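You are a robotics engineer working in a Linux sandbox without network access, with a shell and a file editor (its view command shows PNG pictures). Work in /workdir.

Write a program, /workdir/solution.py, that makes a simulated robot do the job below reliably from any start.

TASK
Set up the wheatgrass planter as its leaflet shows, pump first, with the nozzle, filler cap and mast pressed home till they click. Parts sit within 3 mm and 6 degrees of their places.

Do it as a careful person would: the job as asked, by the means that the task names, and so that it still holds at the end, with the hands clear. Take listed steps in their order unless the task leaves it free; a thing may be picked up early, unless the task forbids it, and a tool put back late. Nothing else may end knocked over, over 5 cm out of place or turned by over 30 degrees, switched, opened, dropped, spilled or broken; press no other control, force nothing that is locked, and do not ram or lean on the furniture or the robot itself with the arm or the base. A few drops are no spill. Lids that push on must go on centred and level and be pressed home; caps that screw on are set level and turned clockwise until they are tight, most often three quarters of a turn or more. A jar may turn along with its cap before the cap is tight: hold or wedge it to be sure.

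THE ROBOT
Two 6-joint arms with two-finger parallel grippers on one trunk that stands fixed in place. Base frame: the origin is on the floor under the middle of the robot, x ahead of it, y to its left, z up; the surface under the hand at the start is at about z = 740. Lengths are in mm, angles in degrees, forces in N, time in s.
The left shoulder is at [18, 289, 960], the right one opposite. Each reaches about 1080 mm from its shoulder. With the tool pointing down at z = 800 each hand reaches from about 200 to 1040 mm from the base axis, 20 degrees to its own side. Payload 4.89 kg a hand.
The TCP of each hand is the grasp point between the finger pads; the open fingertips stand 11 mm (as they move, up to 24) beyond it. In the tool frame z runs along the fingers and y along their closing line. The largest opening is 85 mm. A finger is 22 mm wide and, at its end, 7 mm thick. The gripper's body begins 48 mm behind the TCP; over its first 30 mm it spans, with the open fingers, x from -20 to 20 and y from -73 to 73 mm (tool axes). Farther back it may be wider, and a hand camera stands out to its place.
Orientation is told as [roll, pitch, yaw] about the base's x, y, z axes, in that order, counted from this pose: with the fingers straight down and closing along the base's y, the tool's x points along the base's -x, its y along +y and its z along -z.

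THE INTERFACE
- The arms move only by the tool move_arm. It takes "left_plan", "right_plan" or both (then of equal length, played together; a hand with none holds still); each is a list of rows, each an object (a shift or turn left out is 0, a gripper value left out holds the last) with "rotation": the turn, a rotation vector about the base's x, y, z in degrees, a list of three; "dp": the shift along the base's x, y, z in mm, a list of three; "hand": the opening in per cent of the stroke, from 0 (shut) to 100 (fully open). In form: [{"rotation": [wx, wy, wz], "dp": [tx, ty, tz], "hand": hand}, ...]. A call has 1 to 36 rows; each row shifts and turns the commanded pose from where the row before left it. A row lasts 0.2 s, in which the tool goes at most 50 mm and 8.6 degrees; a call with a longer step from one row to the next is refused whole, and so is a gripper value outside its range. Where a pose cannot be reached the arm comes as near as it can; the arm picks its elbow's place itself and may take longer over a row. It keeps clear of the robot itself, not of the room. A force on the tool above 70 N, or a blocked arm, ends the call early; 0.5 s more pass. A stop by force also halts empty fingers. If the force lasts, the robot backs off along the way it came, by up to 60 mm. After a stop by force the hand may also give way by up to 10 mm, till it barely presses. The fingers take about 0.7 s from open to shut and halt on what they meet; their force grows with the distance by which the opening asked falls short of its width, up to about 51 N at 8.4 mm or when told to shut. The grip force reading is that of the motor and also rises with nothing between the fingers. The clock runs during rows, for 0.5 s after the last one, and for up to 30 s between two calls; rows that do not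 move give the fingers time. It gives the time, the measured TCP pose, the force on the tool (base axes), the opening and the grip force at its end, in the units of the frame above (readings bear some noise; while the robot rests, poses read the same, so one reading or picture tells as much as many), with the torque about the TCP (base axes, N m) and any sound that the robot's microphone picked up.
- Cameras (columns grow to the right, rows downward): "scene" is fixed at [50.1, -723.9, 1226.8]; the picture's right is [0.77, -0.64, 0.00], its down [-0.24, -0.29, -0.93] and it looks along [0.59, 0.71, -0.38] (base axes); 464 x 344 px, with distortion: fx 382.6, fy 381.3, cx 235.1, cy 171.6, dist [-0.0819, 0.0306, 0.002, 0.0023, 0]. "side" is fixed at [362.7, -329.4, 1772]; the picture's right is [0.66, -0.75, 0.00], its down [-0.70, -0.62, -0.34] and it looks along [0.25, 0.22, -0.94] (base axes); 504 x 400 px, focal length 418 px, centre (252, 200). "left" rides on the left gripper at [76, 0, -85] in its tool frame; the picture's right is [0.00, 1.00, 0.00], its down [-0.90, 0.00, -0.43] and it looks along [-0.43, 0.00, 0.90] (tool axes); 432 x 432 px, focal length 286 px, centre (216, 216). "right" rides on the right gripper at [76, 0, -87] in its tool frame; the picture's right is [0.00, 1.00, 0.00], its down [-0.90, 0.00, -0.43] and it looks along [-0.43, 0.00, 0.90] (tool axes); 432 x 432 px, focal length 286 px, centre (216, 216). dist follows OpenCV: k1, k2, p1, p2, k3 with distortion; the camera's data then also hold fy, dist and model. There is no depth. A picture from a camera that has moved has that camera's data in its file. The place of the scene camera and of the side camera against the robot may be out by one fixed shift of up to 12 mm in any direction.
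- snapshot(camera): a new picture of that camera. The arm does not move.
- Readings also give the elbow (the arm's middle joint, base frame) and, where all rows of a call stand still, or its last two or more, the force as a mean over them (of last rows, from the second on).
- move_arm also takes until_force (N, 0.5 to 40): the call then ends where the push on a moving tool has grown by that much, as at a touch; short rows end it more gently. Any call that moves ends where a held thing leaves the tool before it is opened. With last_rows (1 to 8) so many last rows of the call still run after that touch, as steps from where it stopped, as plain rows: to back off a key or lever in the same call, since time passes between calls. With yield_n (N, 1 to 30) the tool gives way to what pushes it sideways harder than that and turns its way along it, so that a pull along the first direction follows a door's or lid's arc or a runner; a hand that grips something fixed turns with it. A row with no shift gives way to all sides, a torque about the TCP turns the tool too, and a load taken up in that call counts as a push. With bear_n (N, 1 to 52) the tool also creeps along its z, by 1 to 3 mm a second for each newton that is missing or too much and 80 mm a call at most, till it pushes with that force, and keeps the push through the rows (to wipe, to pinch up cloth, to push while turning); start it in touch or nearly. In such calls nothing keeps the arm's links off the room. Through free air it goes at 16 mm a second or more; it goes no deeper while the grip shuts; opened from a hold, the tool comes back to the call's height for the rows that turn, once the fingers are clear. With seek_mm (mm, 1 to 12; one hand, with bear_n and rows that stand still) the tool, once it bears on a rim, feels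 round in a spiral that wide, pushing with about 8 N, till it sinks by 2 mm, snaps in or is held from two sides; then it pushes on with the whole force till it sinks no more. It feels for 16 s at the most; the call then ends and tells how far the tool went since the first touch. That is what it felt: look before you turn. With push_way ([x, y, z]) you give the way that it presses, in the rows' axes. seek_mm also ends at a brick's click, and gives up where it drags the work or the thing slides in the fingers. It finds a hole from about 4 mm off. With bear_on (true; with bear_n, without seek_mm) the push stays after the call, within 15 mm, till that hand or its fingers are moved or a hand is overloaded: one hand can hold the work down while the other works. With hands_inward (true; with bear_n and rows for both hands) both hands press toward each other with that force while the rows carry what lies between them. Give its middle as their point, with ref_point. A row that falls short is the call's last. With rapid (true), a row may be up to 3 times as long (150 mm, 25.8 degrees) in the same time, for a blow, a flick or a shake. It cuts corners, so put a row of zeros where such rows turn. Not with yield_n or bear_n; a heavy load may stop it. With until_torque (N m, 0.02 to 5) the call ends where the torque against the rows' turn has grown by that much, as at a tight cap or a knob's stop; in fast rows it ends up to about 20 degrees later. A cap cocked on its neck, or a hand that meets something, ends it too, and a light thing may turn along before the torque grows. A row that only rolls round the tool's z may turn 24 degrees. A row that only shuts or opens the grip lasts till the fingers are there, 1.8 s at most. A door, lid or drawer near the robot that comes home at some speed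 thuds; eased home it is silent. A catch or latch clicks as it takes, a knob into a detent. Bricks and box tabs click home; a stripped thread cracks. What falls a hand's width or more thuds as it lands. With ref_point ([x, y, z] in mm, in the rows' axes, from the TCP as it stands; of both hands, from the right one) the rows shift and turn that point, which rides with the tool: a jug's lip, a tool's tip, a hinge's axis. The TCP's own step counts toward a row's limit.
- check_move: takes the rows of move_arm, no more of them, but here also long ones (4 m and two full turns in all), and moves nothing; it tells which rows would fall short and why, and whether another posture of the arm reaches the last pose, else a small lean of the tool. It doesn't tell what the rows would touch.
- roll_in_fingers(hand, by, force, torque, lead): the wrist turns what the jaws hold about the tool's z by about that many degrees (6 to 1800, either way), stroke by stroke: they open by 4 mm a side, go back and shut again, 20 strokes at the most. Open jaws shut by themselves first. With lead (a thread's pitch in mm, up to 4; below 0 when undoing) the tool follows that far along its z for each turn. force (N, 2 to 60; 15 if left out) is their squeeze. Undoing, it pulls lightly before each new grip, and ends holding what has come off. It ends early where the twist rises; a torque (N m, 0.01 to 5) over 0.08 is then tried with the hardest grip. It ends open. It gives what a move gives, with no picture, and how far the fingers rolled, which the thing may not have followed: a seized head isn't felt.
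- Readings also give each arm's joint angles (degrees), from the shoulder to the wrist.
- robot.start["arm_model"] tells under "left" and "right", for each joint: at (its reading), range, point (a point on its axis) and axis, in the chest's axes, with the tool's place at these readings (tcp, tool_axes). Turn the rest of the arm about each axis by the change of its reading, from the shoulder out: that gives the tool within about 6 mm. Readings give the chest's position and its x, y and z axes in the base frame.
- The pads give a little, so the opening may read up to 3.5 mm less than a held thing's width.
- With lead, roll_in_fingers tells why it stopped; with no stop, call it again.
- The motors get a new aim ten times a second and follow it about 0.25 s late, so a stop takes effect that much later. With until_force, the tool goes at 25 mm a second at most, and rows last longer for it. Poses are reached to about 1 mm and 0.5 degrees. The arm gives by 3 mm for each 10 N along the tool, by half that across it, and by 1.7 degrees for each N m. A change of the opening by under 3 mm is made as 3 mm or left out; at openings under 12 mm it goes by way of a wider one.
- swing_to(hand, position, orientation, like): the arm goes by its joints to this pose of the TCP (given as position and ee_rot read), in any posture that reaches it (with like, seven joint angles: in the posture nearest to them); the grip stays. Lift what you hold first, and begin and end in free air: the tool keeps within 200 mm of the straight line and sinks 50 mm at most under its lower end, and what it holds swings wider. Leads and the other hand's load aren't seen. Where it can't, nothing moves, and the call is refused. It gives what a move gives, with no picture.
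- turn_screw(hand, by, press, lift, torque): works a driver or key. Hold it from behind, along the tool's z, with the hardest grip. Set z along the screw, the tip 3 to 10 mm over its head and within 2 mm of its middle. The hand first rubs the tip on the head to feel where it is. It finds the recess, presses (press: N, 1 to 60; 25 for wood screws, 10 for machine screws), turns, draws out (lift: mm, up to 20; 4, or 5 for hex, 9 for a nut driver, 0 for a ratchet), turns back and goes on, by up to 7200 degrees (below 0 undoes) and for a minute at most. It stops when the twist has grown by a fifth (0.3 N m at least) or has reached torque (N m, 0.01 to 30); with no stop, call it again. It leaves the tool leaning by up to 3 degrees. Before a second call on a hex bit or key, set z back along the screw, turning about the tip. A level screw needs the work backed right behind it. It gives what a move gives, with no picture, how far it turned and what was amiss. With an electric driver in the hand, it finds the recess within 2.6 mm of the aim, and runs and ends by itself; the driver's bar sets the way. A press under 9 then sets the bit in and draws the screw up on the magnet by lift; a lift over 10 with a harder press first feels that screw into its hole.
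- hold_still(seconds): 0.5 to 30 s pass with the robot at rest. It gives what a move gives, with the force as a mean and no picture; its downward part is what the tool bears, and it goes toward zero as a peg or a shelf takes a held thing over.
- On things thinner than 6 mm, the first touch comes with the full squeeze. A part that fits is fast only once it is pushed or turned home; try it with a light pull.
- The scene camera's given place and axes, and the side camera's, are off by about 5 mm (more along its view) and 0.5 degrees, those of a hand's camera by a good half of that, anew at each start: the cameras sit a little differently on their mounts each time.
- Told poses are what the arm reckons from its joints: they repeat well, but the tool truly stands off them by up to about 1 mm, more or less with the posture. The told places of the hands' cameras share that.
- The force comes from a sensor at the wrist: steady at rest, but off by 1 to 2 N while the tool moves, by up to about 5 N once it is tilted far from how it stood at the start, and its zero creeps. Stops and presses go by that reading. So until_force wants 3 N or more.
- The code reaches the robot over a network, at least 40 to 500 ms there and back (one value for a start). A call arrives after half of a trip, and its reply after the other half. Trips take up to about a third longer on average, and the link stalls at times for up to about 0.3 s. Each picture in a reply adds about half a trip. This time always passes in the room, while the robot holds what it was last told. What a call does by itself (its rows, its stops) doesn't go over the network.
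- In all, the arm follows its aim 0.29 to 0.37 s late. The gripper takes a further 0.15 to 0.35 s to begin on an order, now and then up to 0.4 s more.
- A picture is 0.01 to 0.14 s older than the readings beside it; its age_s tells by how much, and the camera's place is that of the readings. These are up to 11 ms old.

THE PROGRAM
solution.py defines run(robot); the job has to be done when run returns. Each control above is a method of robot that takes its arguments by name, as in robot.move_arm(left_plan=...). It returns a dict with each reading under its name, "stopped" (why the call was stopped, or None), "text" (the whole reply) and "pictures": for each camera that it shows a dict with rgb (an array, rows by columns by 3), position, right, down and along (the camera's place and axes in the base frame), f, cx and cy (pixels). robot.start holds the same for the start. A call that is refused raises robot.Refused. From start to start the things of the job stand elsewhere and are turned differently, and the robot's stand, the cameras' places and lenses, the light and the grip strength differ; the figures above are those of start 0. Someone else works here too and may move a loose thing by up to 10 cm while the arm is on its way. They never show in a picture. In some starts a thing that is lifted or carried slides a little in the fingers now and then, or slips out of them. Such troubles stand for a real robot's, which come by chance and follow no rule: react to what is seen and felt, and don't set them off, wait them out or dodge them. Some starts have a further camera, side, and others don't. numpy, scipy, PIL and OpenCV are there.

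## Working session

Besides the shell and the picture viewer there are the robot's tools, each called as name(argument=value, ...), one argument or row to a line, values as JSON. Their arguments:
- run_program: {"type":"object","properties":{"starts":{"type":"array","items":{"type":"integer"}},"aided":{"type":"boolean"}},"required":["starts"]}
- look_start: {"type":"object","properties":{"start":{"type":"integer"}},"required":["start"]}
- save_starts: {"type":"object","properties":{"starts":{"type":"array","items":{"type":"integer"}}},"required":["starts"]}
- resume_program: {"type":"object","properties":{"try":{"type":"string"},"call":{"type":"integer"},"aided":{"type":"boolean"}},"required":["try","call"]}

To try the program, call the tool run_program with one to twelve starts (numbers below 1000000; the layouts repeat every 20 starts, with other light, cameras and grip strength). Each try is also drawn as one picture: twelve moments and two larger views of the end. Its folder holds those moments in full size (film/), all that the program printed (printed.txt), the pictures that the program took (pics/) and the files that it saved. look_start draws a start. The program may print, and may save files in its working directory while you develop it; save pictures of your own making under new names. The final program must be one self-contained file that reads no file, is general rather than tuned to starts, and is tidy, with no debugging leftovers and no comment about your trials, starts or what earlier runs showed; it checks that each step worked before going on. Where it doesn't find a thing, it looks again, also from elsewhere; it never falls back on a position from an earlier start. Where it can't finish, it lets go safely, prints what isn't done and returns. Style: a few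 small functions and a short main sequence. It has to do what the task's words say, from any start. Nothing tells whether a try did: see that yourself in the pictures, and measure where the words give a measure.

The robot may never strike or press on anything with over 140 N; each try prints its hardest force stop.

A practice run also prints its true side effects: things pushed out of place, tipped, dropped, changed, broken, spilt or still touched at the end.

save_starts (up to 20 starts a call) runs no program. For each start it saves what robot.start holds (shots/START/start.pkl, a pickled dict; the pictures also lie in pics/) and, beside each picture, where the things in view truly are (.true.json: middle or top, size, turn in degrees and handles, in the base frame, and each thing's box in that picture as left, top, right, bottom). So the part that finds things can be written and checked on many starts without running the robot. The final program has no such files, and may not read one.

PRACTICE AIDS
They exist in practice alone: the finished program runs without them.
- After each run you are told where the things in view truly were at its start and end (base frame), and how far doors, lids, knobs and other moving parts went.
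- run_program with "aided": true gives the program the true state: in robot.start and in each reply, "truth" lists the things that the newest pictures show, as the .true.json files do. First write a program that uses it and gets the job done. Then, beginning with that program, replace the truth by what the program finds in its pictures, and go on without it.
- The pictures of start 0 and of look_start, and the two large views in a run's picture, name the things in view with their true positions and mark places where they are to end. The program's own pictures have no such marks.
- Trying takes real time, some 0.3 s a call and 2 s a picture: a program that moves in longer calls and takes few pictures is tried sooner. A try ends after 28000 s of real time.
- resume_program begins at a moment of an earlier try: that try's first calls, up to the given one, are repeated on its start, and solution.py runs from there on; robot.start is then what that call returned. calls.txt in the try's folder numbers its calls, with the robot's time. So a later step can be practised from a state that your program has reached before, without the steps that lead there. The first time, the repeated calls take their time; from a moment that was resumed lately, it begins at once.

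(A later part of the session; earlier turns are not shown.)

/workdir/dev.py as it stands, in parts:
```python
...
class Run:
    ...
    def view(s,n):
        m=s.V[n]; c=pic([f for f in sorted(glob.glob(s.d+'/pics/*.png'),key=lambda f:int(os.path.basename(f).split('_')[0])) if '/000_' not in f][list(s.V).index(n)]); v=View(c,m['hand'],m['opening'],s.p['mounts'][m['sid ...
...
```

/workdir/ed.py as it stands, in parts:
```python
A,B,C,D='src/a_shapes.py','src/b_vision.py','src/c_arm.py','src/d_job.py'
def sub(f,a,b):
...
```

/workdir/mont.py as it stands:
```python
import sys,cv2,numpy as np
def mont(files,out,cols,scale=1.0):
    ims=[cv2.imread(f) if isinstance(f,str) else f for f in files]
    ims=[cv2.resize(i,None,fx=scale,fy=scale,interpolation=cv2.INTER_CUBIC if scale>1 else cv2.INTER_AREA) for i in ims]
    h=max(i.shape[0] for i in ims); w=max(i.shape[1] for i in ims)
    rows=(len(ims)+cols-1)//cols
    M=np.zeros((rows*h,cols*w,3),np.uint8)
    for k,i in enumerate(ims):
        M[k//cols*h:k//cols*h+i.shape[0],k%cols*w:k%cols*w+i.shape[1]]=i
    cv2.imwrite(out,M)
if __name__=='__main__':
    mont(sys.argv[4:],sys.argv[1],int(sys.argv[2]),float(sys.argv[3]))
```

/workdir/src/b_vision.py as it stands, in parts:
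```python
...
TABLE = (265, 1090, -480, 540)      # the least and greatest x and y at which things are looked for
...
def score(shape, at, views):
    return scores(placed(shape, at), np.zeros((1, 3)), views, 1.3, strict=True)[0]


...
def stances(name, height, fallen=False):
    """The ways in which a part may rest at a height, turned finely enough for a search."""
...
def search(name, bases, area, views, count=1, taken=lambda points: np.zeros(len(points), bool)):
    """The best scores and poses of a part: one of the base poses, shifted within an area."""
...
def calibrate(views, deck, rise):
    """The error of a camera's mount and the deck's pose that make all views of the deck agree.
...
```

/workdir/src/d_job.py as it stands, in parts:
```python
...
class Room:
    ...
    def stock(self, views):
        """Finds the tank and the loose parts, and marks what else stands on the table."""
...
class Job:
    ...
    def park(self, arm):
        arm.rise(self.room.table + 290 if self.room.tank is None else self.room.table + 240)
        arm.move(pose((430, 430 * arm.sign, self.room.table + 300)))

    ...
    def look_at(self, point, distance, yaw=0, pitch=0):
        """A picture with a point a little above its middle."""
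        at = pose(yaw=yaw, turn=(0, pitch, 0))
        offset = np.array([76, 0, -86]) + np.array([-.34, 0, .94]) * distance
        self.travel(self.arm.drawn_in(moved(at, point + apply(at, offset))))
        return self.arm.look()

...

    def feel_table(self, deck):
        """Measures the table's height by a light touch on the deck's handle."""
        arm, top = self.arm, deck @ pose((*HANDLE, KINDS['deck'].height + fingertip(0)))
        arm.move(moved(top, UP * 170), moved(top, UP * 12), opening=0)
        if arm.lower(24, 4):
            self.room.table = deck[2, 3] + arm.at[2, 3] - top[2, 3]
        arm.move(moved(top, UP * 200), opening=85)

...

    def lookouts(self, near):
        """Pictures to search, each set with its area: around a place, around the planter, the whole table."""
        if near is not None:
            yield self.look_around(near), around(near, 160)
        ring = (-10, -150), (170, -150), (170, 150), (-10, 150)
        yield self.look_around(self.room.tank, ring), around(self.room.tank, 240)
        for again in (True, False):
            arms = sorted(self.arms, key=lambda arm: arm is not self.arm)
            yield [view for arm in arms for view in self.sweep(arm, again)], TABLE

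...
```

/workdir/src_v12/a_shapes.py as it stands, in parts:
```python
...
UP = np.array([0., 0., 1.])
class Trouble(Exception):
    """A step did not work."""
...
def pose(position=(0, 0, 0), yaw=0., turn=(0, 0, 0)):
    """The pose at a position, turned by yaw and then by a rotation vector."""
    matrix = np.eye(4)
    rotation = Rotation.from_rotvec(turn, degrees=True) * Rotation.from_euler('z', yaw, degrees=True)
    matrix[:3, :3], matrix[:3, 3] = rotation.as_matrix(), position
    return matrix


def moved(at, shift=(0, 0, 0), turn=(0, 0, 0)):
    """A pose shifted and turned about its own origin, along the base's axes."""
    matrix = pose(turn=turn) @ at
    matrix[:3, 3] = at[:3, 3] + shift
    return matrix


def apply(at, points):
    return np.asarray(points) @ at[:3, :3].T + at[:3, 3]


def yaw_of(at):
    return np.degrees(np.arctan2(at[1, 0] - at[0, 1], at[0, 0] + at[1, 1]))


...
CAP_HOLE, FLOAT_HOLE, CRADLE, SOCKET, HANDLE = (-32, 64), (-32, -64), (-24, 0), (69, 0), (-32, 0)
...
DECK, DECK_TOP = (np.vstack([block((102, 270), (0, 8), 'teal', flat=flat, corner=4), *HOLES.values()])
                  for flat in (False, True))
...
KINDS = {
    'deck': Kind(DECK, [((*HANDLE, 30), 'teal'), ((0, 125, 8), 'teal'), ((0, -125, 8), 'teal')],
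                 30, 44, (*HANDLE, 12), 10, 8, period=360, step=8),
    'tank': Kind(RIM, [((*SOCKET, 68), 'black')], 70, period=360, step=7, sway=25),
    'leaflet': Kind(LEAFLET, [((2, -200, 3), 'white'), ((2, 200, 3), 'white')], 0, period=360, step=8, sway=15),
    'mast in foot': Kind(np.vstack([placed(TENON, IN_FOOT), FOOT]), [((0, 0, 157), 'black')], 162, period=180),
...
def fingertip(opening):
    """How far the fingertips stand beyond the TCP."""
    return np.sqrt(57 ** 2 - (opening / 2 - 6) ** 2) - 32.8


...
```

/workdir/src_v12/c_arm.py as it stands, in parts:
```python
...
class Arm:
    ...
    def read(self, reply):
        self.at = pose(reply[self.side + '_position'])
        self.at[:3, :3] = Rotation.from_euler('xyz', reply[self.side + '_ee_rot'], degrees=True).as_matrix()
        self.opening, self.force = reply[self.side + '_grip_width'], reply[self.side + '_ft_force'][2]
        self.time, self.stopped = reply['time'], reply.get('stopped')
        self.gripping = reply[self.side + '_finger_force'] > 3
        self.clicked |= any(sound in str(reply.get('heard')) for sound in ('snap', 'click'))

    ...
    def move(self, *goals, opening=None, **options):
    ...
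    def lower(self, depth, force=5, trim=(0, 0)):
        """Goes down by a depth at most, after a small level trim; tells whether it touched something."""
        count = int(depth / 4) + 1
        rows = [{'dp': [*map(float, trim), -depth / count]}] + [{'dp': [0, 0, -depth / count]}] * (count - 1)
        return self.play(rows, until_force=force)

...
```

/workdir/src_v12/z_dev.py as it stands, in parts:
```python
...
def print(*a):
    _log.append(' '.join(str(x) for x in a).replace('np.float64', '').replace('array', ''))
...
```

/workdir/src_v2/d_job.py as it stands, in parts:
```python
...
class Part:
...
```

```bash
cd /workdir && cp final_v12.py solution.py && cat dev.py t1.py && sed -n 1,300p src/b_vision.py
```

```text
import glob,json,sys,time,os,numpy as np,cv2
from mont import mont
src=''.join(open(f).read() for f in sorted(glob.glob('/workdir/src/[a-y]_*.py')))
note=print
exec(compile(src,'solution','exec'))
def pic(f):
    f=f.replace('.png','').replace('.json','')
    c=json.load(open(f+'.json')); c['rgb']=cv2.imread(f+'.png')[:,:,::-1].copy(); return c
def handpose(p,r):
    m=pose(p); m[:3,:3]=Rotation.from_euler('xyz',r,degrees=True).as_matrix(); return m
def view_of(f,w=85,mount=np.zeros(6)):
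    c=pic(f); h='left' if 'left' in f else 'right'
    A=np.stack([c['right'],c['down'],c['along']],1)
    B=np.stack([[0,1,0],[.9,0,.43]/np.hypot(.9,.43),[.43,0,-.9]/np.hypot(.9,.43)],1)
    H=np.eye(4); H[:3,:3]=Rotation.from_matrix(A@B.T).as_matrix(); H[:3,3]=np.array(c['position'])-H[:3,:3]@[-76,0,86]
    v=View(c,H,w,mount); v.rgb=c['rgb']; v.name=f; return v
def draw(v,items=(),s=2,box=None,mask=True,reach=None):
    im=cv2.resize(v.rgb[:,:,::-1],None,fx=s,fy=s,interpolation=cv2.INTER_CUBIC)
    if mask:
        cs,_=cv2.findContours(cv2.resize(v.free,None,fx=s,fy=s,interpolation=cv2.INTER_NEAREST),cv2.RETR_LIST,cv2.CHAIN_APPROX_SIMPLE); cv2.drawContours(im,cs,-1,(0,255,255),1)
    for shape,at in items:
        sh=placed(shape,at)
        P=v.project(outline(sh,np.zeros((1,3)),v)[1])
        for u,w in P*s:
            if abs(u)<5000 and abs(w)<5000: cv2.circle(im,(int(u),int(w)),1,(0,0,255),-1)
        if reach:
            for u,w in edges(sh,v,reach)[1]*s: cv2.circle(im,(int(u),int(w)),1,(0,255,0),-1)
    if box is not None: im=im[max(box[1],0)*s:box[3]*s,max(box[0],0)*s:box[2]*s]
    return im
import pickle
class Run:
    def __init__(s,d):
        s.d=d=glob.glob(f'/workdir/runs/{d}*')[0]; s.calls=json.load(open(d+'/calls.json')); s.p=pickle.load(open(d+'/views.pkl','rb')); s.V={v['n']:v for v in s.p['views']}
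    def view(s,n):
        m=s.V[n]; c=pic([f for f in sorted(glob.glob(s.d+'/pics/*.png'),key=lambda f:int(os.path.basename(f).split('_')[0])) if '/000_' not in f][list(s.V).index(n)]); v=View(c,m['hand'],m['opening'],s.p['mounts'][m['side']]); v.rgb=c['rgb']; v.parts=pickle.loads(m['room']); v.truth=s.calls[n-1].get('truth'); v.n=n; return v
def helds(R):
    log=open(R.d+'/log.txt').read().split('\n'); out=[]; name=None; names=[]
    for l in log:
        if l[:1].isalpha() and '(' in l: name=l.split()[0]
        names.append(name)
    for c in R.calls:
        if c['name']=='snapshot' and c['log']+1<len(log) and 'HELD' in log[c['log']+1]:
            out.append((names[c['log']],c['n'],np.array(eval(log[c['log']+1][7:]))))
    return out
def tagged(R,tag):
    """call numbers of the snapshots whose next log line contains tag"""
    log=open(R.d+'/log.txt').read().split('\n')
    return [c['n'] for c in R.calls if c['name']=='snapshot' and c['log']+1<len(log) and tag in log[c['log']+1]]
def crop(v,point,items=(),r=60,s=2,**k):
    x,y=np.clip(v.project(np.asarray(point,float)).astype(int),r,432-r); return draw(v,items,s,(x-r,y-r,x+r,y+r),mask=False,**k)
def nearest_part(v,name):
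    return min([at for n,at in v.parts if n==name],key=lambda at:apart(at,v.hand))
from dev import *
def roomof(R,v):
    room=Room(); room.table=R.p['table']; room.clutter=R.p['clutter']; P=[Part(n,at) for n,at in v.parts]; room.tank=P[0].at
    for p in P[1:]:
        if p.name not in('leaflet',) and (room.within(p.at[:3,3]) or p.name in('mast','hood') and p.at[2,3]>room.table+20) and tilt_of(p.at)<1 and any(p.name==n and np.linalg.norm(apply(room.tank,s)-p.at[:3,3])<.5 for n,s in STEPS): room.fitted.append(p.under(np.linalg.inv(room.tank)))
        else: room.loose.append(p)
    return room
if __name__=='__main__':
    R=Run('022_start77'); V=[R.view(n) for n in (318,320)]; room=roomof(R,V[0]); job=Job.__new__(Job); job.room=room
    t=time.time(); p=room.spot('mast',around(pose((721,246,0)),160),V); print(time.time()-t)
    t=time.time(); print(job.refind(p,R.view(324)),p.at.round(2),time.time()-t)
    print(search('mast',stances('mast',room.table,True),around(pose(p.points().mean(0)),162),V+[R.view(324)],3))
    print('empty holder'); room.spot('mast',around(pose((721,246,0)),160),[R.view(n) for n in (565,567)])
    R=Run('022_start41'); V=[R.view(n) for n in (233,235)]; room=roomof(R,V[0])
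    t=time.time(); p=room.spot('dome',around(pose((612,238,0)),160),V); print(time.time()-t)
    p=room.spot('dome',around(room.tank,240),[R.view(n) for n in (274,276,278,267)]); print(time.time()-t)
    for r in ('019_start20','019_start31','019_start35','019_start36'):
        R=Run(r); log=open(R.d+'/log.txt').read().split('\n'); i=[k for k,l in enumerate(log) if l.startswith('mast (test')][0]
        j=[k for k,l in enumerate(log) if k>i and 'dropped' in l][0]; ns=[int(x.split()[1]) for x in log[j:j+4] if '[pic' in x][:2]
        V=[R.view(n) for n in ns]; room=roomof(R,V[0]); print([l for l in log[j:j+5] if 'spot' in l]); room.spot('mast',around(V[0].hand,220),V)


# ---------------------------------------------------------------- seeing

TABLE = (265, 1090, -480, 540)      # the least and greatest x and y at which things are looked for


def balanced(rgb):
    """A picture's colours, in which the grey of the table is about zero."""
    image = cv2.GaussianBlur(rgb.astype(np.float32) + 1, (0, 0), .6)
    pixels = cv2.blur(image, (5, 5))[::4, ::4].reshape(-1, 3)
    pixels = pixels[(pixels.min(1) > 45) & (pixels.max(1) < 245)]
    casts, cast = np.log(pixels / pixels[:, 1:2]), np.zeros(3)
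    for width in (.3, .15, .08, .05):
        distance = np.abs(casts - cast).max(1)
        grey = distance <= max(width, np.percentile(distance, 5))
        cast = np.median(casts[grey], 0)
    channels = np.log(.1 + .9 * image / np.exp(cast) / np.median(pixels[grey, 1]))
    return (channels @ np.array([(1 / 3, 1, .5), (1 / 3, -1, .5), (1 / 3, 0, -1)])).astype(np.float32)


class View:
    """A picture of a hand's camera, with the pose of the hand at that time."""

    def __init__(self, picture, hand, opening, mount):
        self.hand, self.opening = hand, opening
        self.focal, self.centre = picture['f'], np.array([picture['cx'], picture['cy']])
        self.told = pose(picture['position'])
        axes = np.stack([picture[axis] for axis in ('right', 'down', 'along')], 1)
        self.told[:3, :3] = Rotation.from_matrix(axes).as_matrix()
        self.image = balanced(picture['rgb'])
        self.detail = self.image - cv2.GaussianBlur(self.image, (0, 0), 4)     # without soft shadows
        self.glare = (cv2.blur(picture['rgb'], (2, 2)).min(2) > 245).astype(np.uint8)
        self.remount(mount)

    def mounted(self, mount):
        return self.told @ pose(mount[:3], turn=mount[3:])

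    def remount(self, mount):
        """Corrects the camera's pose by the error of its mount and masks the fingers."""
        self.camera = self.mounted(mount)
        self.free = np.zeros(self.image.shape[:2], np.uint8)
        self.free[2:-2, 2:-2] = 1
        for box in hand_boxes(self.opening)[:7]:
            self.hide(apply(self.hand, corners(box)))

    def hide(self, points):
        hull = cv2.convexHull(self.project(points).round().astype(np.int32))
        cv2.fillConvexPoly(self.free, hull, 0)
        cv2.polylines(self.free, [hull], True, 0, 5)

    def without(self, bodies):
        """The view with some convex bodies, each given by points, masked."""
        view = copy(self)
        view.free = self.free.copy()
        for points in bodies:
            view.hide(points)
        return view

    def project(self, points, camera=None):
        camera = self.camera if camera is None else camera
        local = (points - camera[:3, 3]) @ camera[:3, :3]
        return self.centre + self.focal * local[..., :2] / np.maximum(local[..., 2:], 15)

    def sees(self, pixels):
        return sample(self.free, pixels) > 0


def sample(image, pixels):
    """An image's values at pixels; zero outside it."""
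    count = pixels[..., 0].size
    grid = np.zeros((count // 500 + 1, 500, 2), np.float32)
    grid.reshape(-1, 2)[:count] = pixels.reshape(-1, 2) - .5
    values = cv2.remap(image, grid, None, cv2.INTER_LINEAR)
    return values.reshape(-1, *image.shape[2:])[:count].reshape(pixels.shape[:-1] + image.shape[2:])


def likeness(colours, tones):
    """How well colours match tones (rows of TONE_TABLE), from 0 to 1. Glare may make a hue pale."""
    hue, usual = colours[..., 1:], tones[..., 4:6]
    bleached = (colours[..., 0] > .18) & (usual[..., 1] > 1)    # yellow under a lamp
    depth = np.clip((hue * usual).sum(-1) / ((usual ** 2).sum(-1) + 1e-9), .3 * ~bleached, 1.5)
    distance = np.linalg.norm(hue - depth[..., None] * usual, axis=-1) / tones[..., 6]
    return np.clip(3 - 2 * distance, 0, 1) * (colours[..., 0] >= tones[..., 7]) * (colours[..., 0] <= tones[..., 8])


def outline(shape, shifts, view):
    """For a shape at many shifts: which shift, point, outward normal and tone of outline points."""
    rays = shifts - view.camera[:3, 3]
    first, second = ((shape[:, :3] * normal).sum(1) + rays @ normal.T
                     for normal in (shape[:, 3:6], shape[:, 6:9]))
    which, row = np.nonzero(first * second < 0)
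    normals = unit(np.abs(second[which, row, None]) * shape[row, 3:6]
                   + np.abs(first[which, row, None]) * shape[row, 6:9])
    return which, shape[row, :3] + shifts[which], normals, TONE_TABLE[shape[row, 9].astype(int)]


def falls(image, inner, outer, tones):
    """The fall of each tone between two pixels, as a share of a clear one."""
    fall = ((sample(image, inner) - sample(image, outer)) * tones[..., :3]).sum(-1) / tones[..., 3]
    return np.where(tones[..., 9] > 0, np.abs(fall), fall)


def scores(shape, shifts, views, margin, strict=False):
    """The share of a shape's outline that the views show, for each shift.

    A strict score counts only edges that are sharp and run along the outline.
    """
    shown, seen = np.zeros((2, len(shifts)))
    for view in views:
        which, points, normals, tones = outline(shape, shifts, view)
        inner, outer = view.project(points - margin * normals), view.project(points + margin * normals)
        if strict:
            middle, along = (inner + outer) / 2, (outer - inner)[:, ::-1] * (.5, -.5)
            fall = 5 * falls(view.detail, inner, outer, tones)
            fall -= 7 * np.abs(falls(view.detail, middle + along, middle - along, tones))
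        else:
            fall = falls(view.image, inner, outer, tones)
        fits = likeness(sample(view.image, view.project(points - 2.5 * normals) if strict else inner), tones)
        weight = (view.sees(inner) & view.sees(outer)) * unit(view.camera[:3, 3] - points)[:, 2] ** 3
        weight *= 1 - sample(view.glare, inner) * sample(view.glare, outer)
        weight /= np.bincount(which)[which]
        shown += np.bincount(which, weight * fits * np.clip(fall, 0, 1), len(shifts))
        seen += np.bincount(which, weight, len(shifts))
    return shown / np.maximum(seen, min(.15 * len(views), .6))


def score(shape, at, views):
    return scores(placed(shape, at), np.zeros((1, 3)), views, 1.3, strict=True)[0]


def edges(shape, view, reach):
    """Outline points with the pixels of the edges found near them, and their normals in the picture."""
    _, points, normals, tones = outline(shape, np.zeros((1, 3)), view)
    pixels, normals = view.project(points), unit(normals @ view.camera[:3, :2])
    widths = np.maximum(reach * view.focal / np.linalg.norm(points - view.camera[:3, 3], axis=1), 2)
    keep = view.sees(pixels + normals * widths[:, None]) & view.sees(pixels - normals * widths[:, None])
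    points, pixels, normals, tones, widths = (a[keep] for a in (points, pixels, normals, tones, widths))
    if not len(points):
        return points, pixels, normals
    steps = np.arange(-widths.max() - .25, widths.max() + .5, .25)
    inner, outer = (pixels[:, None] + (steps[:, None] + shift) * normals[:, None] for shift in (-.75, .75))
    fall = falls(view.detail, inner, outer, tones[:, None])
    peaks = (fall >= np.roll(fall, 1, 1)) & (fall >= np.roll(fall, -1, 1)) & (np.abs(steps) < widths[:, None])
    merit = fall * peaks * (1 - .5 * (steps / widths[:, None]) ** 2)
    found = merit.max(1) > .15
    return points[found], (pixels + steps[merit.argmax(1), None] * normals)[found], normals[found]


def robust(misses, start):
    return least_squares(misses, start, loss='cauchy', f_scale=.6, max_nfev=25).x


LEVEL = np.eye(6)[[0, 1, 5]] * 10
LOOSE = np.eye(6) * 10


def fit(shape, at, views, freedom=LEVEL, reaches=(4, 2, 1.2)):
    """The pose at which a shape's outline lies on the pictures' edges.

    Each row of freedom is a shift and a turn of the size that the pose may be out by.
    """
    def changed(amounts):
        change = amounts @ freedom
        return moved(at, change[:3], change[3:])

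    amounts = np.zeros(len(freedom))
    for reach in reaches:
        now = changed(amounts)
        found = [(view, *edges(placed(shape, now), view, reach)) for view in views]

        def misses(guess):
            change = changed(guess) @ np.linalg.inv(now)
            return np.concatenate([((view.project(apply(change, points)) - pixels) * normals).sum(1) / reach
                                   for view, points, pixels, normals in found] + [guess / 2])
        amounts = robust(misses, amounts)
    return changed(amounts)


def shows(views, points, tone, unseen=0):
    """The share of the views in which points have a tone; unseen stands in where there is none."""
    votes, seen = 0, 0
    for view in views:
        pixels = view.project(points)
        weight = view.sees(pixels) * unit(view.camera[:3, 3] - points)[..., 2] ** 3
        votes, seen = votes + weight * likeness(sample(view.image, pixels), np.array(TONES[tone])), seen + weight
    return (votes + unseen * np.maximum(.1 - seen, 0)) / np.maximum(seen, .1)


def pump_lies(at):
    """The poses of the pump that have much the same outline, since it is as deep as it is high."""
    ways = [at @ pose(UP * 12.75, turn=(0, turn, 0)) @ pose(UP * -12.75) for turn in (0, 90, 180, 270)]
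    return [way for way in ways if tilt_of(way) < 100] if tilt_of(at) < 100 else [at]


def contrast(faces, light, dark, views):
    """By how much some points of a face are lighter than others; a face looks along its frame's x."""
    total, seen = 0, 0
    for view in views:
        for face in faces:
            first, second = (view.project(apply(face, points)) for points in (light, dark))
            weight = max(unit(view.camera[:3, 3] - face[:3, 3]) @ face[:3, 0], 0) * view.sees(first).all()
            total += weight * (sample(view.image, first) - sample(view.image, second))[:, 0].mean()
            seen += weight
    return total / max(seen, .5)


def grill_contrast(at, views):
    return contrast((at, at @ pose(yaw=180)), GRILL, GRILL * (1, 1, .3), views)


def shows_bore(at, views):
    """Whether a nozzle that stands on one of its ends has its bore on top."""
    top = pose(apply(at, UP * 10.75) + UP * 10.75, turn=(0, -90, 0))
    return contrast([top], BORE_RIM, BORE_RIM * .3, views) > .35


def stances(name, height, fallen=False):
    """The ways in which a part may rest at a height, turned finely enough for a search."""
    kind = KINDS[name]
    poses = []
    for turn in [(0, 0)] + (FALLEN[name][0] if fallen and name in FALLEN else []):
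        part = Part(name, moved(resting(name, (*turn, 0)), UP * height))
        period = kind.period if np.linalg.norm(turn) % 180 == 0 else 360
        step = min(np.degrees(1.5 * kind.step / np.abs(part.points()[:, :2]).max()), 22.5)
        poses += [pose(yaw=yaw) @ part.at for yaw in np.arange(0, max(period, 1), step) if abs(wrap(yaw)) <= kind.sway]
    return poses


def scan(name, bases, grid, views, count):
    """Rough scores and poses of a part: each base pose at the best of the grid's shifts."""
    kind, hits, sifted = KINDS[name], [], {}
    for base in bases:
        shifts, key = grid, ()
        for point, tone in kind.spots:
            key += tuple(apply(base, point).round())
            if key not in sifted:
                sifted[key] = shifts[shows(views, shifts + apply(base, point), tone, len(key) > 3) > .2]
            shifts = sifted[key]
        shape = placed(Part(name, base).shape, base)
        for rows in (shape[::max(1, len(shape) // 40)], shape):
            rating = scores(rows, shifts, views, kind.step * .85)
            best = np.argsort(-rating)[:max(15, 200 * count // len(bases))]
            shifts, rating = shifts[best], rating[best]
        hits += [(value, moved(base, shift)) for value, shift in zip(rating, shifts)]
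    return hits


def search(name, bases, area, views, count=1, taken=lambda points: np.zeros(len(points), bool)):
    """The best scores and poses of a part: one of the base poses, shifted within an area."""
    kind, grid = KINDS[name], lattice(area, KINDS[name].step)
    hits = scan(name, bases, grid[~taken(grid)], views, count)
    fitted, tilts = [], {round(tilt_of(base)) for base in bases}
    for tilt in tilts:
        for _, at in distinct([hit for hit in hits if round(tilt_of(hit[1])) == tilt], count + 4 + len(views), 6, 35):
            shape = Part(name, at).shape
            at = fit(shape, at, views, LEVEL[:3 if kind.period or tilt % 180 else 2], (kind.step * 1.2, 2.5, 1.5))
            value = score(shape, at, views) - (.05 if tilt else 0)
            if name == 'pump':
                ways = pump_lies(at) if len(tilts) > 1 else [at]
                at = max(ways, key=lambda way: grill_contrast(way, views) - tilt_of(way) / 550)
                value *= .88 + np.clip(grill_contrast(at, views), 0, .27)
            elif name == 'nozzle' and len(tilts) > 1 and tilt % 180 == 0:
                value -= .4 * (shows_bore(at, views) != (tilt == 180))
            if not taken(apply(at, [kind.spots[0][0]]))[0]:
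                fitted.append((value, at))
    return distinct(fitted, count, 20, 360)


def distinct(hits, count, distance, angle):
    """The best scores and poses that differ from each other by a distance or an angle."""
    picked = []
    for value, at in sorted(hits, key=lambda hit: -hit[0]):
        if all(apart(at, other) > distance or angle_between(at, other) > angle for _, other in picked):
            picked.append((value, at))
        if len(picked) == count:
            break
    return picked


def around(at, reach):
    """The part of the table within a reach of a pose."""
    span = np.array([-reach, reach])
    return (*np.clip(at[0, 3] + span, *TABLE[:2]), *np.clip(at[1, 3] + span, *TABLE[2:]))


def cluttered(views, points):
    """Which points of the table's plane no view shows as bare table."""
    bare, seen = np.zeros((2, len(points)))
    for view in views:
        shade = cv2.GaussianBlur(view.image[..., 0], (0, 0), 1)
        sharp = np.hypot(cv2.Sobel(shade, -1, 1, 0), cv2.Sobel(shade, -1, 0, 1)) > .37
        busy = sharp & (view.free > 0)
        busy = cv2.morphologyEx(busy.astype(np.uint8), cv2.MORPH_CLOSE, np.ones((13, 13), np.uint8))
        pixels = view.project(points)
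        weight = view.sees(pixels) * unit(view.camera[:3, 3] - points)[:, 2] ** 3
        bare, seen = bare + weight * (sample(busy, pixels) == 0), seen + weight
    return (seen > 0) & (bare < .25 * seen)
```

```bash
cd /workdir && nproc && cat > t40.py <<'EOF'
from dev import *
from multiprocessing import Pool
def one(d):
    try:
        R=Run(os.path.basename(d)); N=list(R.V)
        if len(N)<19: return None
        V=[R.view(n) for n in N[:19]]
    except Exception as e: return None
    decks=[at for n,at in V[18].parts if n=='deck']
    if not decks: return None
    deck=decks[0]; out=[]
    for k in (0,9):
        dk=fit(DECK,deck,V[k+5:k+9])
        s=[score(DECK,dk,[v]) for v in V[k:k+9]]
        rng=np.random.default_rng(0)
        sh=[max(score(DECK,moved(dk,apply(pose(yaw=yaw_of(dk)+a),(r,0,0))),[V[k+8]]) for a in range(0,360,30)) for r in (5,10,30,64)]
        out.append(' '.join('%2.0f'%(100*x) for x in s[:5])+' | '+' '.join('%2.0f'%(100*x) for x in s[5:])+' (moved '+' '.join('%2.0f'%(100*x) for x in sh)+')')
    C=[c for c in R.calls if c['kw'].get('until_force')==4][0]; hov=R.calls[C['n']-2]['left_position'][2]
    return '%s %s || %s  dz %.1f'%(os.path.basename(d)[:11].ljust(11),*out,C['left_position'][2]-hov+12)
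with Pool(4) as p:
    for l in p.imap(one,[d for d in sorted(glob.glob('runs/0[23]*')) if os.path.exists(d+'/views.pkl')]):
        if l: print(l)
EOF
timeout 560 python t40.py
```

```text
2
020_start30 72 59 92 87 95 | 80 96 30 96 (moved 32 20 17 53) || 63 13 75 93 95 | 83 100 95 98 (moved 33 21 16 50)  dz 0.0
020_start37 64 65 92 97 94 | 71 97 94 98 (moved 37 21 16 49) || 68 36 96 99 97 | 69 99 97 100 (moved 36 22 17 49)  dz -0.3
020_start38 73 25 96 98 98 | 82 100 99 100 (moved 34 21 18 50) || 76 75 99 98 99 | 80 100 98 100 (moved 37 22 18 49)  dz 0.4
020_start39 59 52 89 95 95 | 61 98 93 100 (moved 36 21 18 50) || 62 64 93 98 98 | 60 99 97 99 (moved 34 21 18 49)  dz 0.6
021_start51 46 54 89 97 96 | 53 99 97 100 (moved 33 21 18 49) || 43  0 79 53 96 | 49 100 100 97 (moved 34 19 16 50)  dz 1.1
021_start55 61 59 95 96 95 | 79 99 97 99 (moved 35 21 17 49) || 60 26 43 95 94 | 79 100 99 99 (moved 36 22 20 51)  dz 0.2
021_start56 75 72 95 99 99 | 82 100 98 100 (moved 35 20 17 49) || 78 61 95 99 100 | 82 100 98 100 (moved 36 22 18 50)  dz 0.8
021_start57 63 65 93 94 94 | 74 99 96 99 (moved 34 21 21 49) || 68 42 95 99 98 | 74 100 97 99 (moved 33 22 18 49)  dz 0.9
021_start58 70 20 93 98 95 | 79 98 97 99 (moved 37 21 19 50) || 74 79 97 96 99 | 82 98 97 99 (moved 37 21 19 50)  dz -0.4
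021_start59 63 57 90 96 95 | 59 98 96 100 (moved 34 20 17 49) || 65 54 90 97 96 | 60 99 97 99 (moved 38 21 18 50)  dz -0.9
022_start40 54 29 77 93 93 | 68 97 94 98 (moved 34 22 20 51) || 50 42 86 96 92 | 73 99 94 98 (moved 37 23 17 50)  dz -0.3
022_start41 58 47 82 99 93 | 78 100 97 100 (moved 35 21 19 50) || 56 46 91 100 98 | 77 100 98 100 (moved 36 20 17 50)  dz -0.4
022_start42 57 19 82 82 94 | 75 97 96 100 (moved 34 21 17 49) || 58 63 95 99 96 | 79 99 97 100 (moved 37 21 17 49)  dz -0.4
022_start43 65 52 87 99 97 | 83 100 97 100 (moved 38 19 17 50) || 59 38 91 98 99 | 79 100 97 100 (moved 35 20 17 50)  dz -0.9
022_start71 47 55 86 98 94 | 64 99 97 99 (moved 35 22 18 49) || 51  7 61 34 92 | 54 97 98 97 (moved 36 19 15 50)  dz 0.4
022_start77 67 67 93 99 96 | 75 99 95 100 (moved 36 22 19 50) || 68 37 94 97 98 | 74 100 95 99 (moved 36 21 17 50)  dz -0.5multiprocessing.pool.RemoteTraceback: 
"""
Traceback (most recent call last):
  File "/workdir/t40.py", line 18, in one
    C=[c for c in R.calls if c['kw'].get('until_force')==4][0]; hov=R.calls[C['n']-2]['left_position'][2]
      ~~~~~~~~~~~~~~~~~~~~~~~~~~~~~~~~~~~~~~~~~~~~~~~~~~~~~^^^
IndexError: list index out of range
"""

The above exception was the direct cause of the following exception:

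Traceback (most recent call last):
  File "/workdir/t40.py", line 21, in <module>
    for l in p.imap(one,[d for d in sorted(glob.glob('runs/0[23]*')) if os.path.exists(d+'/views.pkl')]):
             ~~~~~~^^^^^^^^^^^^^^^^^^^^^^^^^^^^^^^^^^^^^^^^^^^^^^^^^^^^^^^^^^^^^^^^^^^^^^^^^^^^^^^^^^^^^
IndexError: list index out of range
```

```bash
cd /workdir && sed -i "s#    decks=\[at#    if not any(c['kw'].get('until_force')==4 for c in R.calls[:30]): return None\n    decks=[at#; s#runs/0\[23\]\*'))#runs/0[23]*'))[18:]#; s#Pool(4)#Pool(2)#" t40.py && timeout 560 python t40.py
```

```text
025_start41 43 42 27 31  0 | 43 45  0 43 (moved 28 27 17 23) || 30  0 48 49  0 | 41 58 57 29 (moved 36 18 16 16)  dz -12.6
028_start20 54 30 79 94 93 | 74 100 97 98 (moved 34 22 18 50) || 54 51 93 100 98 | 77 100 98 100 (moved 35 21 17 50)  dz 0.0
028_start21 60 43 83 96 94 | 79 96 94 98 (moved 39 21 19 49) || 59 49 88 95 93 | 80 99 92 97 (moved 36 21 17 49)  dz 0.7
028_start22 60 26 83 78 92 | 73 100 96 99 (moved 35 21 17 49) || 61 68 95 99 96 | 74 100 96 100 (moved 34 22 20 50)  dz -0.3
028_start23 62 47 87 99 93 | 83 96 93 98 (moved 36 21 19 50) || 62 45 92 97 98 | 78 100 99 100 (moved 37 21 18 49)  dz 1.2
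028_start24 65 35 91 91 95 | 72 98 95 99 (moved 37 21 17 49) || 64 66 97 97 99 | 75 100 96 100 (moved 38 20 18 49)  dz 0.5
028_start25 46 42 91 96 96 | 68 100 98 100 (moved 37 21 17 49) || 18 16 88 98 97 | 74 99 97 99 (moved 36 20 19 49)  dz -0.5
028_start26 65 70 91 98 94 | 67 99 93 99 (moved 34 21 18 49) || 65 33 94 98 96 | 65 99 96 100 (moved 35 20 17 50)  dz 1.3
028_start27 66 66 95 99 97 | 73 100 96 100 (moved 34 21 19 49) || 70 37 94 95 98 | 75 100 97 98 (moved 37 21 20 50)  dz 1.2
029_start44 71 48 94 96 97 | 76 100 96 100 (moved 36 21 19 50) || 69 63 95 96 100 | 75 99 97 100 (moved 35 22 18 49)  dz 1.1
029_start45 49 46 87 98 94 | 75 99 98 99 (moved 34 23 19 52) || 49 32 87 99 94 | 68 100 98 100 (moved 35 23 18 51)  dz -0.2
029_start46 66 71 93 96 96 | 69 98 92 97 (moved 41 23 19 51) || 65 34 95 96 97 | 65 97 93 98 (moved 34 22 19 50)  dz 1.2
029_start47 61 63 93 99 97 | 72 98 94 98 (moved 35 20 18 49) || 63 37 94 94 98 | 71 99 94 98 (moved 38 21 17 49)  dz 0.2
029_start48 64 34 95 80 94 | 67 95 92 98 (moved 36 21 18 49) || 66 59 94 95 94 | 71 99 93 99 (moved 35 22 19 51)  dz -0.1
029_start49 72 64 94 99 99 | 78 100 98 100 (moved 34 22 19 51) || 76 60 96 98 100 | 73 100 97 100 (moved 36 21 17 49)  dz -0.4
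030_start28 64 37 95 85 94 | 67 98 95 98 (moved 35 21 16 49) || 64 66 90 99 96 | 73 99 95 99 (moved 33 21 21 50)  dz 1.0
030_start29 70 58 93 97 98 | 78 99 97 99 (moved 34 20 18 50) || 75 58 96 98 100 | 74 100 98 100 (moved 36 20 16 49)  dz -0.7
030_start31 47 53 87 96 97 | 57 98 93 99 (moved 33 20 20 50) || 46  3 74 37 96 | 53 100 96 100 (moved 39 21 18 51)  dz 0.8
030_start32 49 43 83 95 93 | 65 98 95 95 (moved 35 22 20 51) || 48 33 89 98 92 | 74 99 98 99 (moved 36 21 17 50)  dz -0.1
030_start33 62 55 92 98 95 | 84 99 97 100 (moved 38 22 18 49) || 64 37 89 98 96 | 84 100 95 99 (moved 34 21 18 50)  dz 0.1
030_start34 37 36 77 94 87 | 56 100 97 100 (moved 34 21 18 50) ||  0  7 38 98 85 | 60 99 99 100 (moved 36 21 18 49)  dz -0.4
030_start35 51 38 94 97 95 | 79 99 95 98 (moved 34 22 20 50) || 63 26 62 98 95 | 82 100 97 98 (moved 34 22 17 50)  dz 0.5
030_start36 74 66 93 98 97 | 83 99 98 100 (moved 36 23 22 52) || 77 48 92 96 98 | 79 100 97 100 (moved 34 22 19 49)  dz 2.0
031_start20 54 30 79 93 92 | 72 98 95 98 (moved 33 21 20 49) || 54 50 93 100 98 | 78 100 99 100 (moved 36 20 17 50)  dz 0.2
031_start21 59 42 84 97 94 | 78 96 93 98 (moved 39 20 19 50) || 59 49 86 95 93 | 82 98 92 98 (moved 38 21 17 50)  dz 0.9
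031_start22 60 25 72 79 93 | 73 100 97 99 (moved 35 21 18 50) || 59 69 96 98 95 | 74 100 97 100 (moved 36 21 19 50)  dz 0.2
031_start23 65 50 88 97 92 | 81 93 95 97 (moved 33 22 20 50) || 61 45 90 99 97 | 79 100 100 100 (moved 36 22 19 49)  dz 0.4
031_start37 64 65 93 96 94 | 71 97 94 99 (moved 37 20 16 49) || 69 36 96 98 97 | 72 100 96 99 (moved 35 21 18 49)  dz -0.5
031_start38 73 25 97 100 98 | 82 100 99 100 (moved 35 22 18 49) || 77 81 99 97 99 | 80 100 98 100 (moved 36 21 17 50)  dz 0.0
031_start39 60 53 90 94 95 | 59 99 94 99 (moved 34 20 18 50) || 63 64 94 100 97 | 61 99 97 100 (moved 35 21 18 49)  dz 0.5
033_start37 25 24 36 14 23 | 23 30 31  0 (moved  0  0  0  0) || 26 32 24  0 34 | 40 42 42  0 (moved  0  0  0  0)  dz -7.1
034_start50 59 56 93 95 97 | 78 100 96 100 (moved 35 20 18 50) || 60 19 70 90 95 | 78 100 98 100 (moved 35 21 17 52)  dz 0.0
034_start52 54 51 89 99 94 | 76 100 97 99 (moved 37 22 19 50) || 49 33 93 98 95 | 72 100 98 100 (moved 35 20 18 50)  dz 1.5
034_start53 64 47 86 96 95 | 85 100 97 99 (moved 36 21 18 49) || 61 38 88 98 97 | 84 100 99 100 (moved 36 21 17 50)  dz 0.0
034_start54 37 35 88 97 91 | 59 98 94 99 (moved 33 23 19 53) || 23 15 46 97 91 | 62 100 99 99 (moved 42 22 16 49)  dz 0.9
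034_start60 49 30 77 91 94 | 76 100 96 99 (moved 34 20 19 50) || 56 55 93 100 96 | 74 100 96 100 (moved 35 20 17 49)  dz -1.1
034_start61 57 43 84 98 96 | 78 100 96 99 (moved 35 20 20 51) || 56 44 92 99 96 | 77 100 97 100 (moved 34 21 17 50)  dz -1.1
034_start62 20  7 89 86 91 | 73 99 95 99 (moved 36 21 18 48) || 58 61 93 98 94 | 75 99 95 99 (moved 35 21 20 50)  dz -0.6
034_start63 59 36 87 100 97 | 81 98 96 97 (moved 35 21 17 49) || 63 42 89 98 97 | 81 100 99 100 (moved 34 21 17 49)  dz -0.2
034_start64 72 60 94 94 98 | 75 100 96 100 (moved 35 22 20 50) || 70 65 96 99 99 | 75 100 96 100 (moved 35 19 17 49)  dz 0.8
034_start65 46 46 86 100 96 | 65 100 97 100 (moved 34 20 17 49) || 54 38 89 97 94 | 75 99 96 100 (moved 39 22 17 49)  dz -0.9
034_start66 63 66 94 98 95 | 67 98 92 100 (moved 34 21 18 50) || 65 34 92 99 95 | 68 98 95 99 (moved 35 23 19 50)  dz 1.0
035_start1  41 40 87 94 83 | 58 100 95 99 (moved 37 21 19 50) || 38 20 47 97 80 | 58 100 98 98 (moved 35 21 17 49)  dz 0.9
035_start14 41 40 87 94 83 | 58 100 95 99 (moved 37 21 19 50) || 38 20 47 97 80 | 58 100 98 98 (moved 35 21 17 49)  dz 0.9
035_start2  57 22 84 79 93 | 79 100 95 100 (moved 40 21 19 49) || 69 65 97 99 95 | 73 99 94 100 (moved 36 19 18 49)  dz 0.1
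035_start3  64 47 88 99 97 | 79 98 94 98 (moved 35 21 19 49) || 62 39 90 99 97 | 78 100 96 99 (moved 35 21 17 49)  dz 0.5
035_start5  48 43 87 99 96 | 71 100 98 100 (moved 35 21 18 49) || 13  1 17  8 17 | 14 16 17 16 (moved 16 24 14 17)  dz -11.4
035_start7  65 67 95 100 98 | 76 100 95 100 (moved 36 21 18 49) || 70 37 97 99 99 | 75 100 99 100 (moved 35 21 18 49)  dz -0.3
035_start8  62 35 96 80 95 | 71 99 95 100 (moved 33 21 19 51) || 64 60 96 99 96 | 69 99 94 100 (moved 34 20 16 49)  dz 0.0
035_start9  71 59 95 98 98 | 75 100 97 100 (moved 35 21 18 49) || 76 61 97 98 100 | 76 100 99 100 (moved 36 22 17 49)  dz -1.0
```

```bash
cd /workdir && cp -r src src_v12b && cat ed.py && python - <<'EOF'
from ed import *
s=open('src/d_job.py').read()
a=s.index("    def feel_table(self, deck):"); b=s.index("    def lookouts(self, near):")
s=s[:a]+'''    def feel_deck(self, deck):
        """The deck's pose, with its height measured by a light touch on its handle."""
        arm, top = self.arm, deck @ pose((*HANDLE, KINDS['deck'].height + fingertip(0)))
        arm.move(moved(top, UP * 170), moved(top, UP * 12), opening=0)
        rise = arm.at[2, 3] - top[2, 3] if arm.lower(24, 4) else 0
        arm.move(moved(top, UP * 200), opening=85)
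        return moved(deck, UP * rise)

    def gauge(self, again):
        """Calibrates both cameras on the deck; gives its pose and pictures of the table, or None if it is moved."""
        views, deck = [], None
        self.park(self.arms[1])
        for arm in self.arms:
            sweep = self.sweep(arm, again)
            if deck is None:
                hits = search('deck', stances('deck', self.room.table), TABLE, sweep)
                if not hits or hits[0][0] < .25:
                    raise Trouble('the deck is not to be seen')
                deck = hits[0][1]
            close = [self.look_at(deck[:3, 3], *way) for way in ((330, 0, -28), (300, 80), (300, -80), (300,))]
            if not views:
                deck = self.feel_deck(calibrate(sweep + close, deck, 10)[1])
                close.append(self.look_at(deck[:3, 3], 300))
            mount, deck = calibrate(sweep + close, deck, 0)
            note('gauge', deck[:3, 3].round(1), ' '.join('%.2f' % score(DECK, deck, [view]) for view in close))
            if min(score(DECK, deck, [view]) for view in close[3:]) < .7:
                return None
            arm.mount = mount
            views += sweep
        return deck, views

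    def survey(self, again):
        """Finds all things, once the deck has lain still for the calibration."""
        gauged = self.gauge(again) or self.gauge(again)
        if not gauged:
            raise Trouble('the cameras cannot be calibrated')
        deck, views = gauged
        self.room.table, self.room.loose = deck[2, 3], [Part('deck', deck)]
        note('table %.1f' % self.room.table, *[arm.mount.round(1) for arm in self.arms])
        self.room.stock(views)

'''+s[b:]
open('src/d_job.py','w').write(s)
EOF
grep -n "feel_table\|survey" src/*.py; ./build.sh
```

```text
A,B,C,D='src/a_shapes.py','src/b_vision.py','src/c_arm.py','src/d_job.py'
def sub(f,a,b):
    s=open(f).read(); assert s.count(a)==1,(f,s.count(a),a); open(f,'w').write(s.replace(a,b))
src/d_job.py:322:    def survey(self, again):
src/d_job.py:771:                job.survey(again=setbacks % 2)
src/z_dev.py:48:    job = Job(robot); job.survey(); room = job.room
1673 solution.py
```

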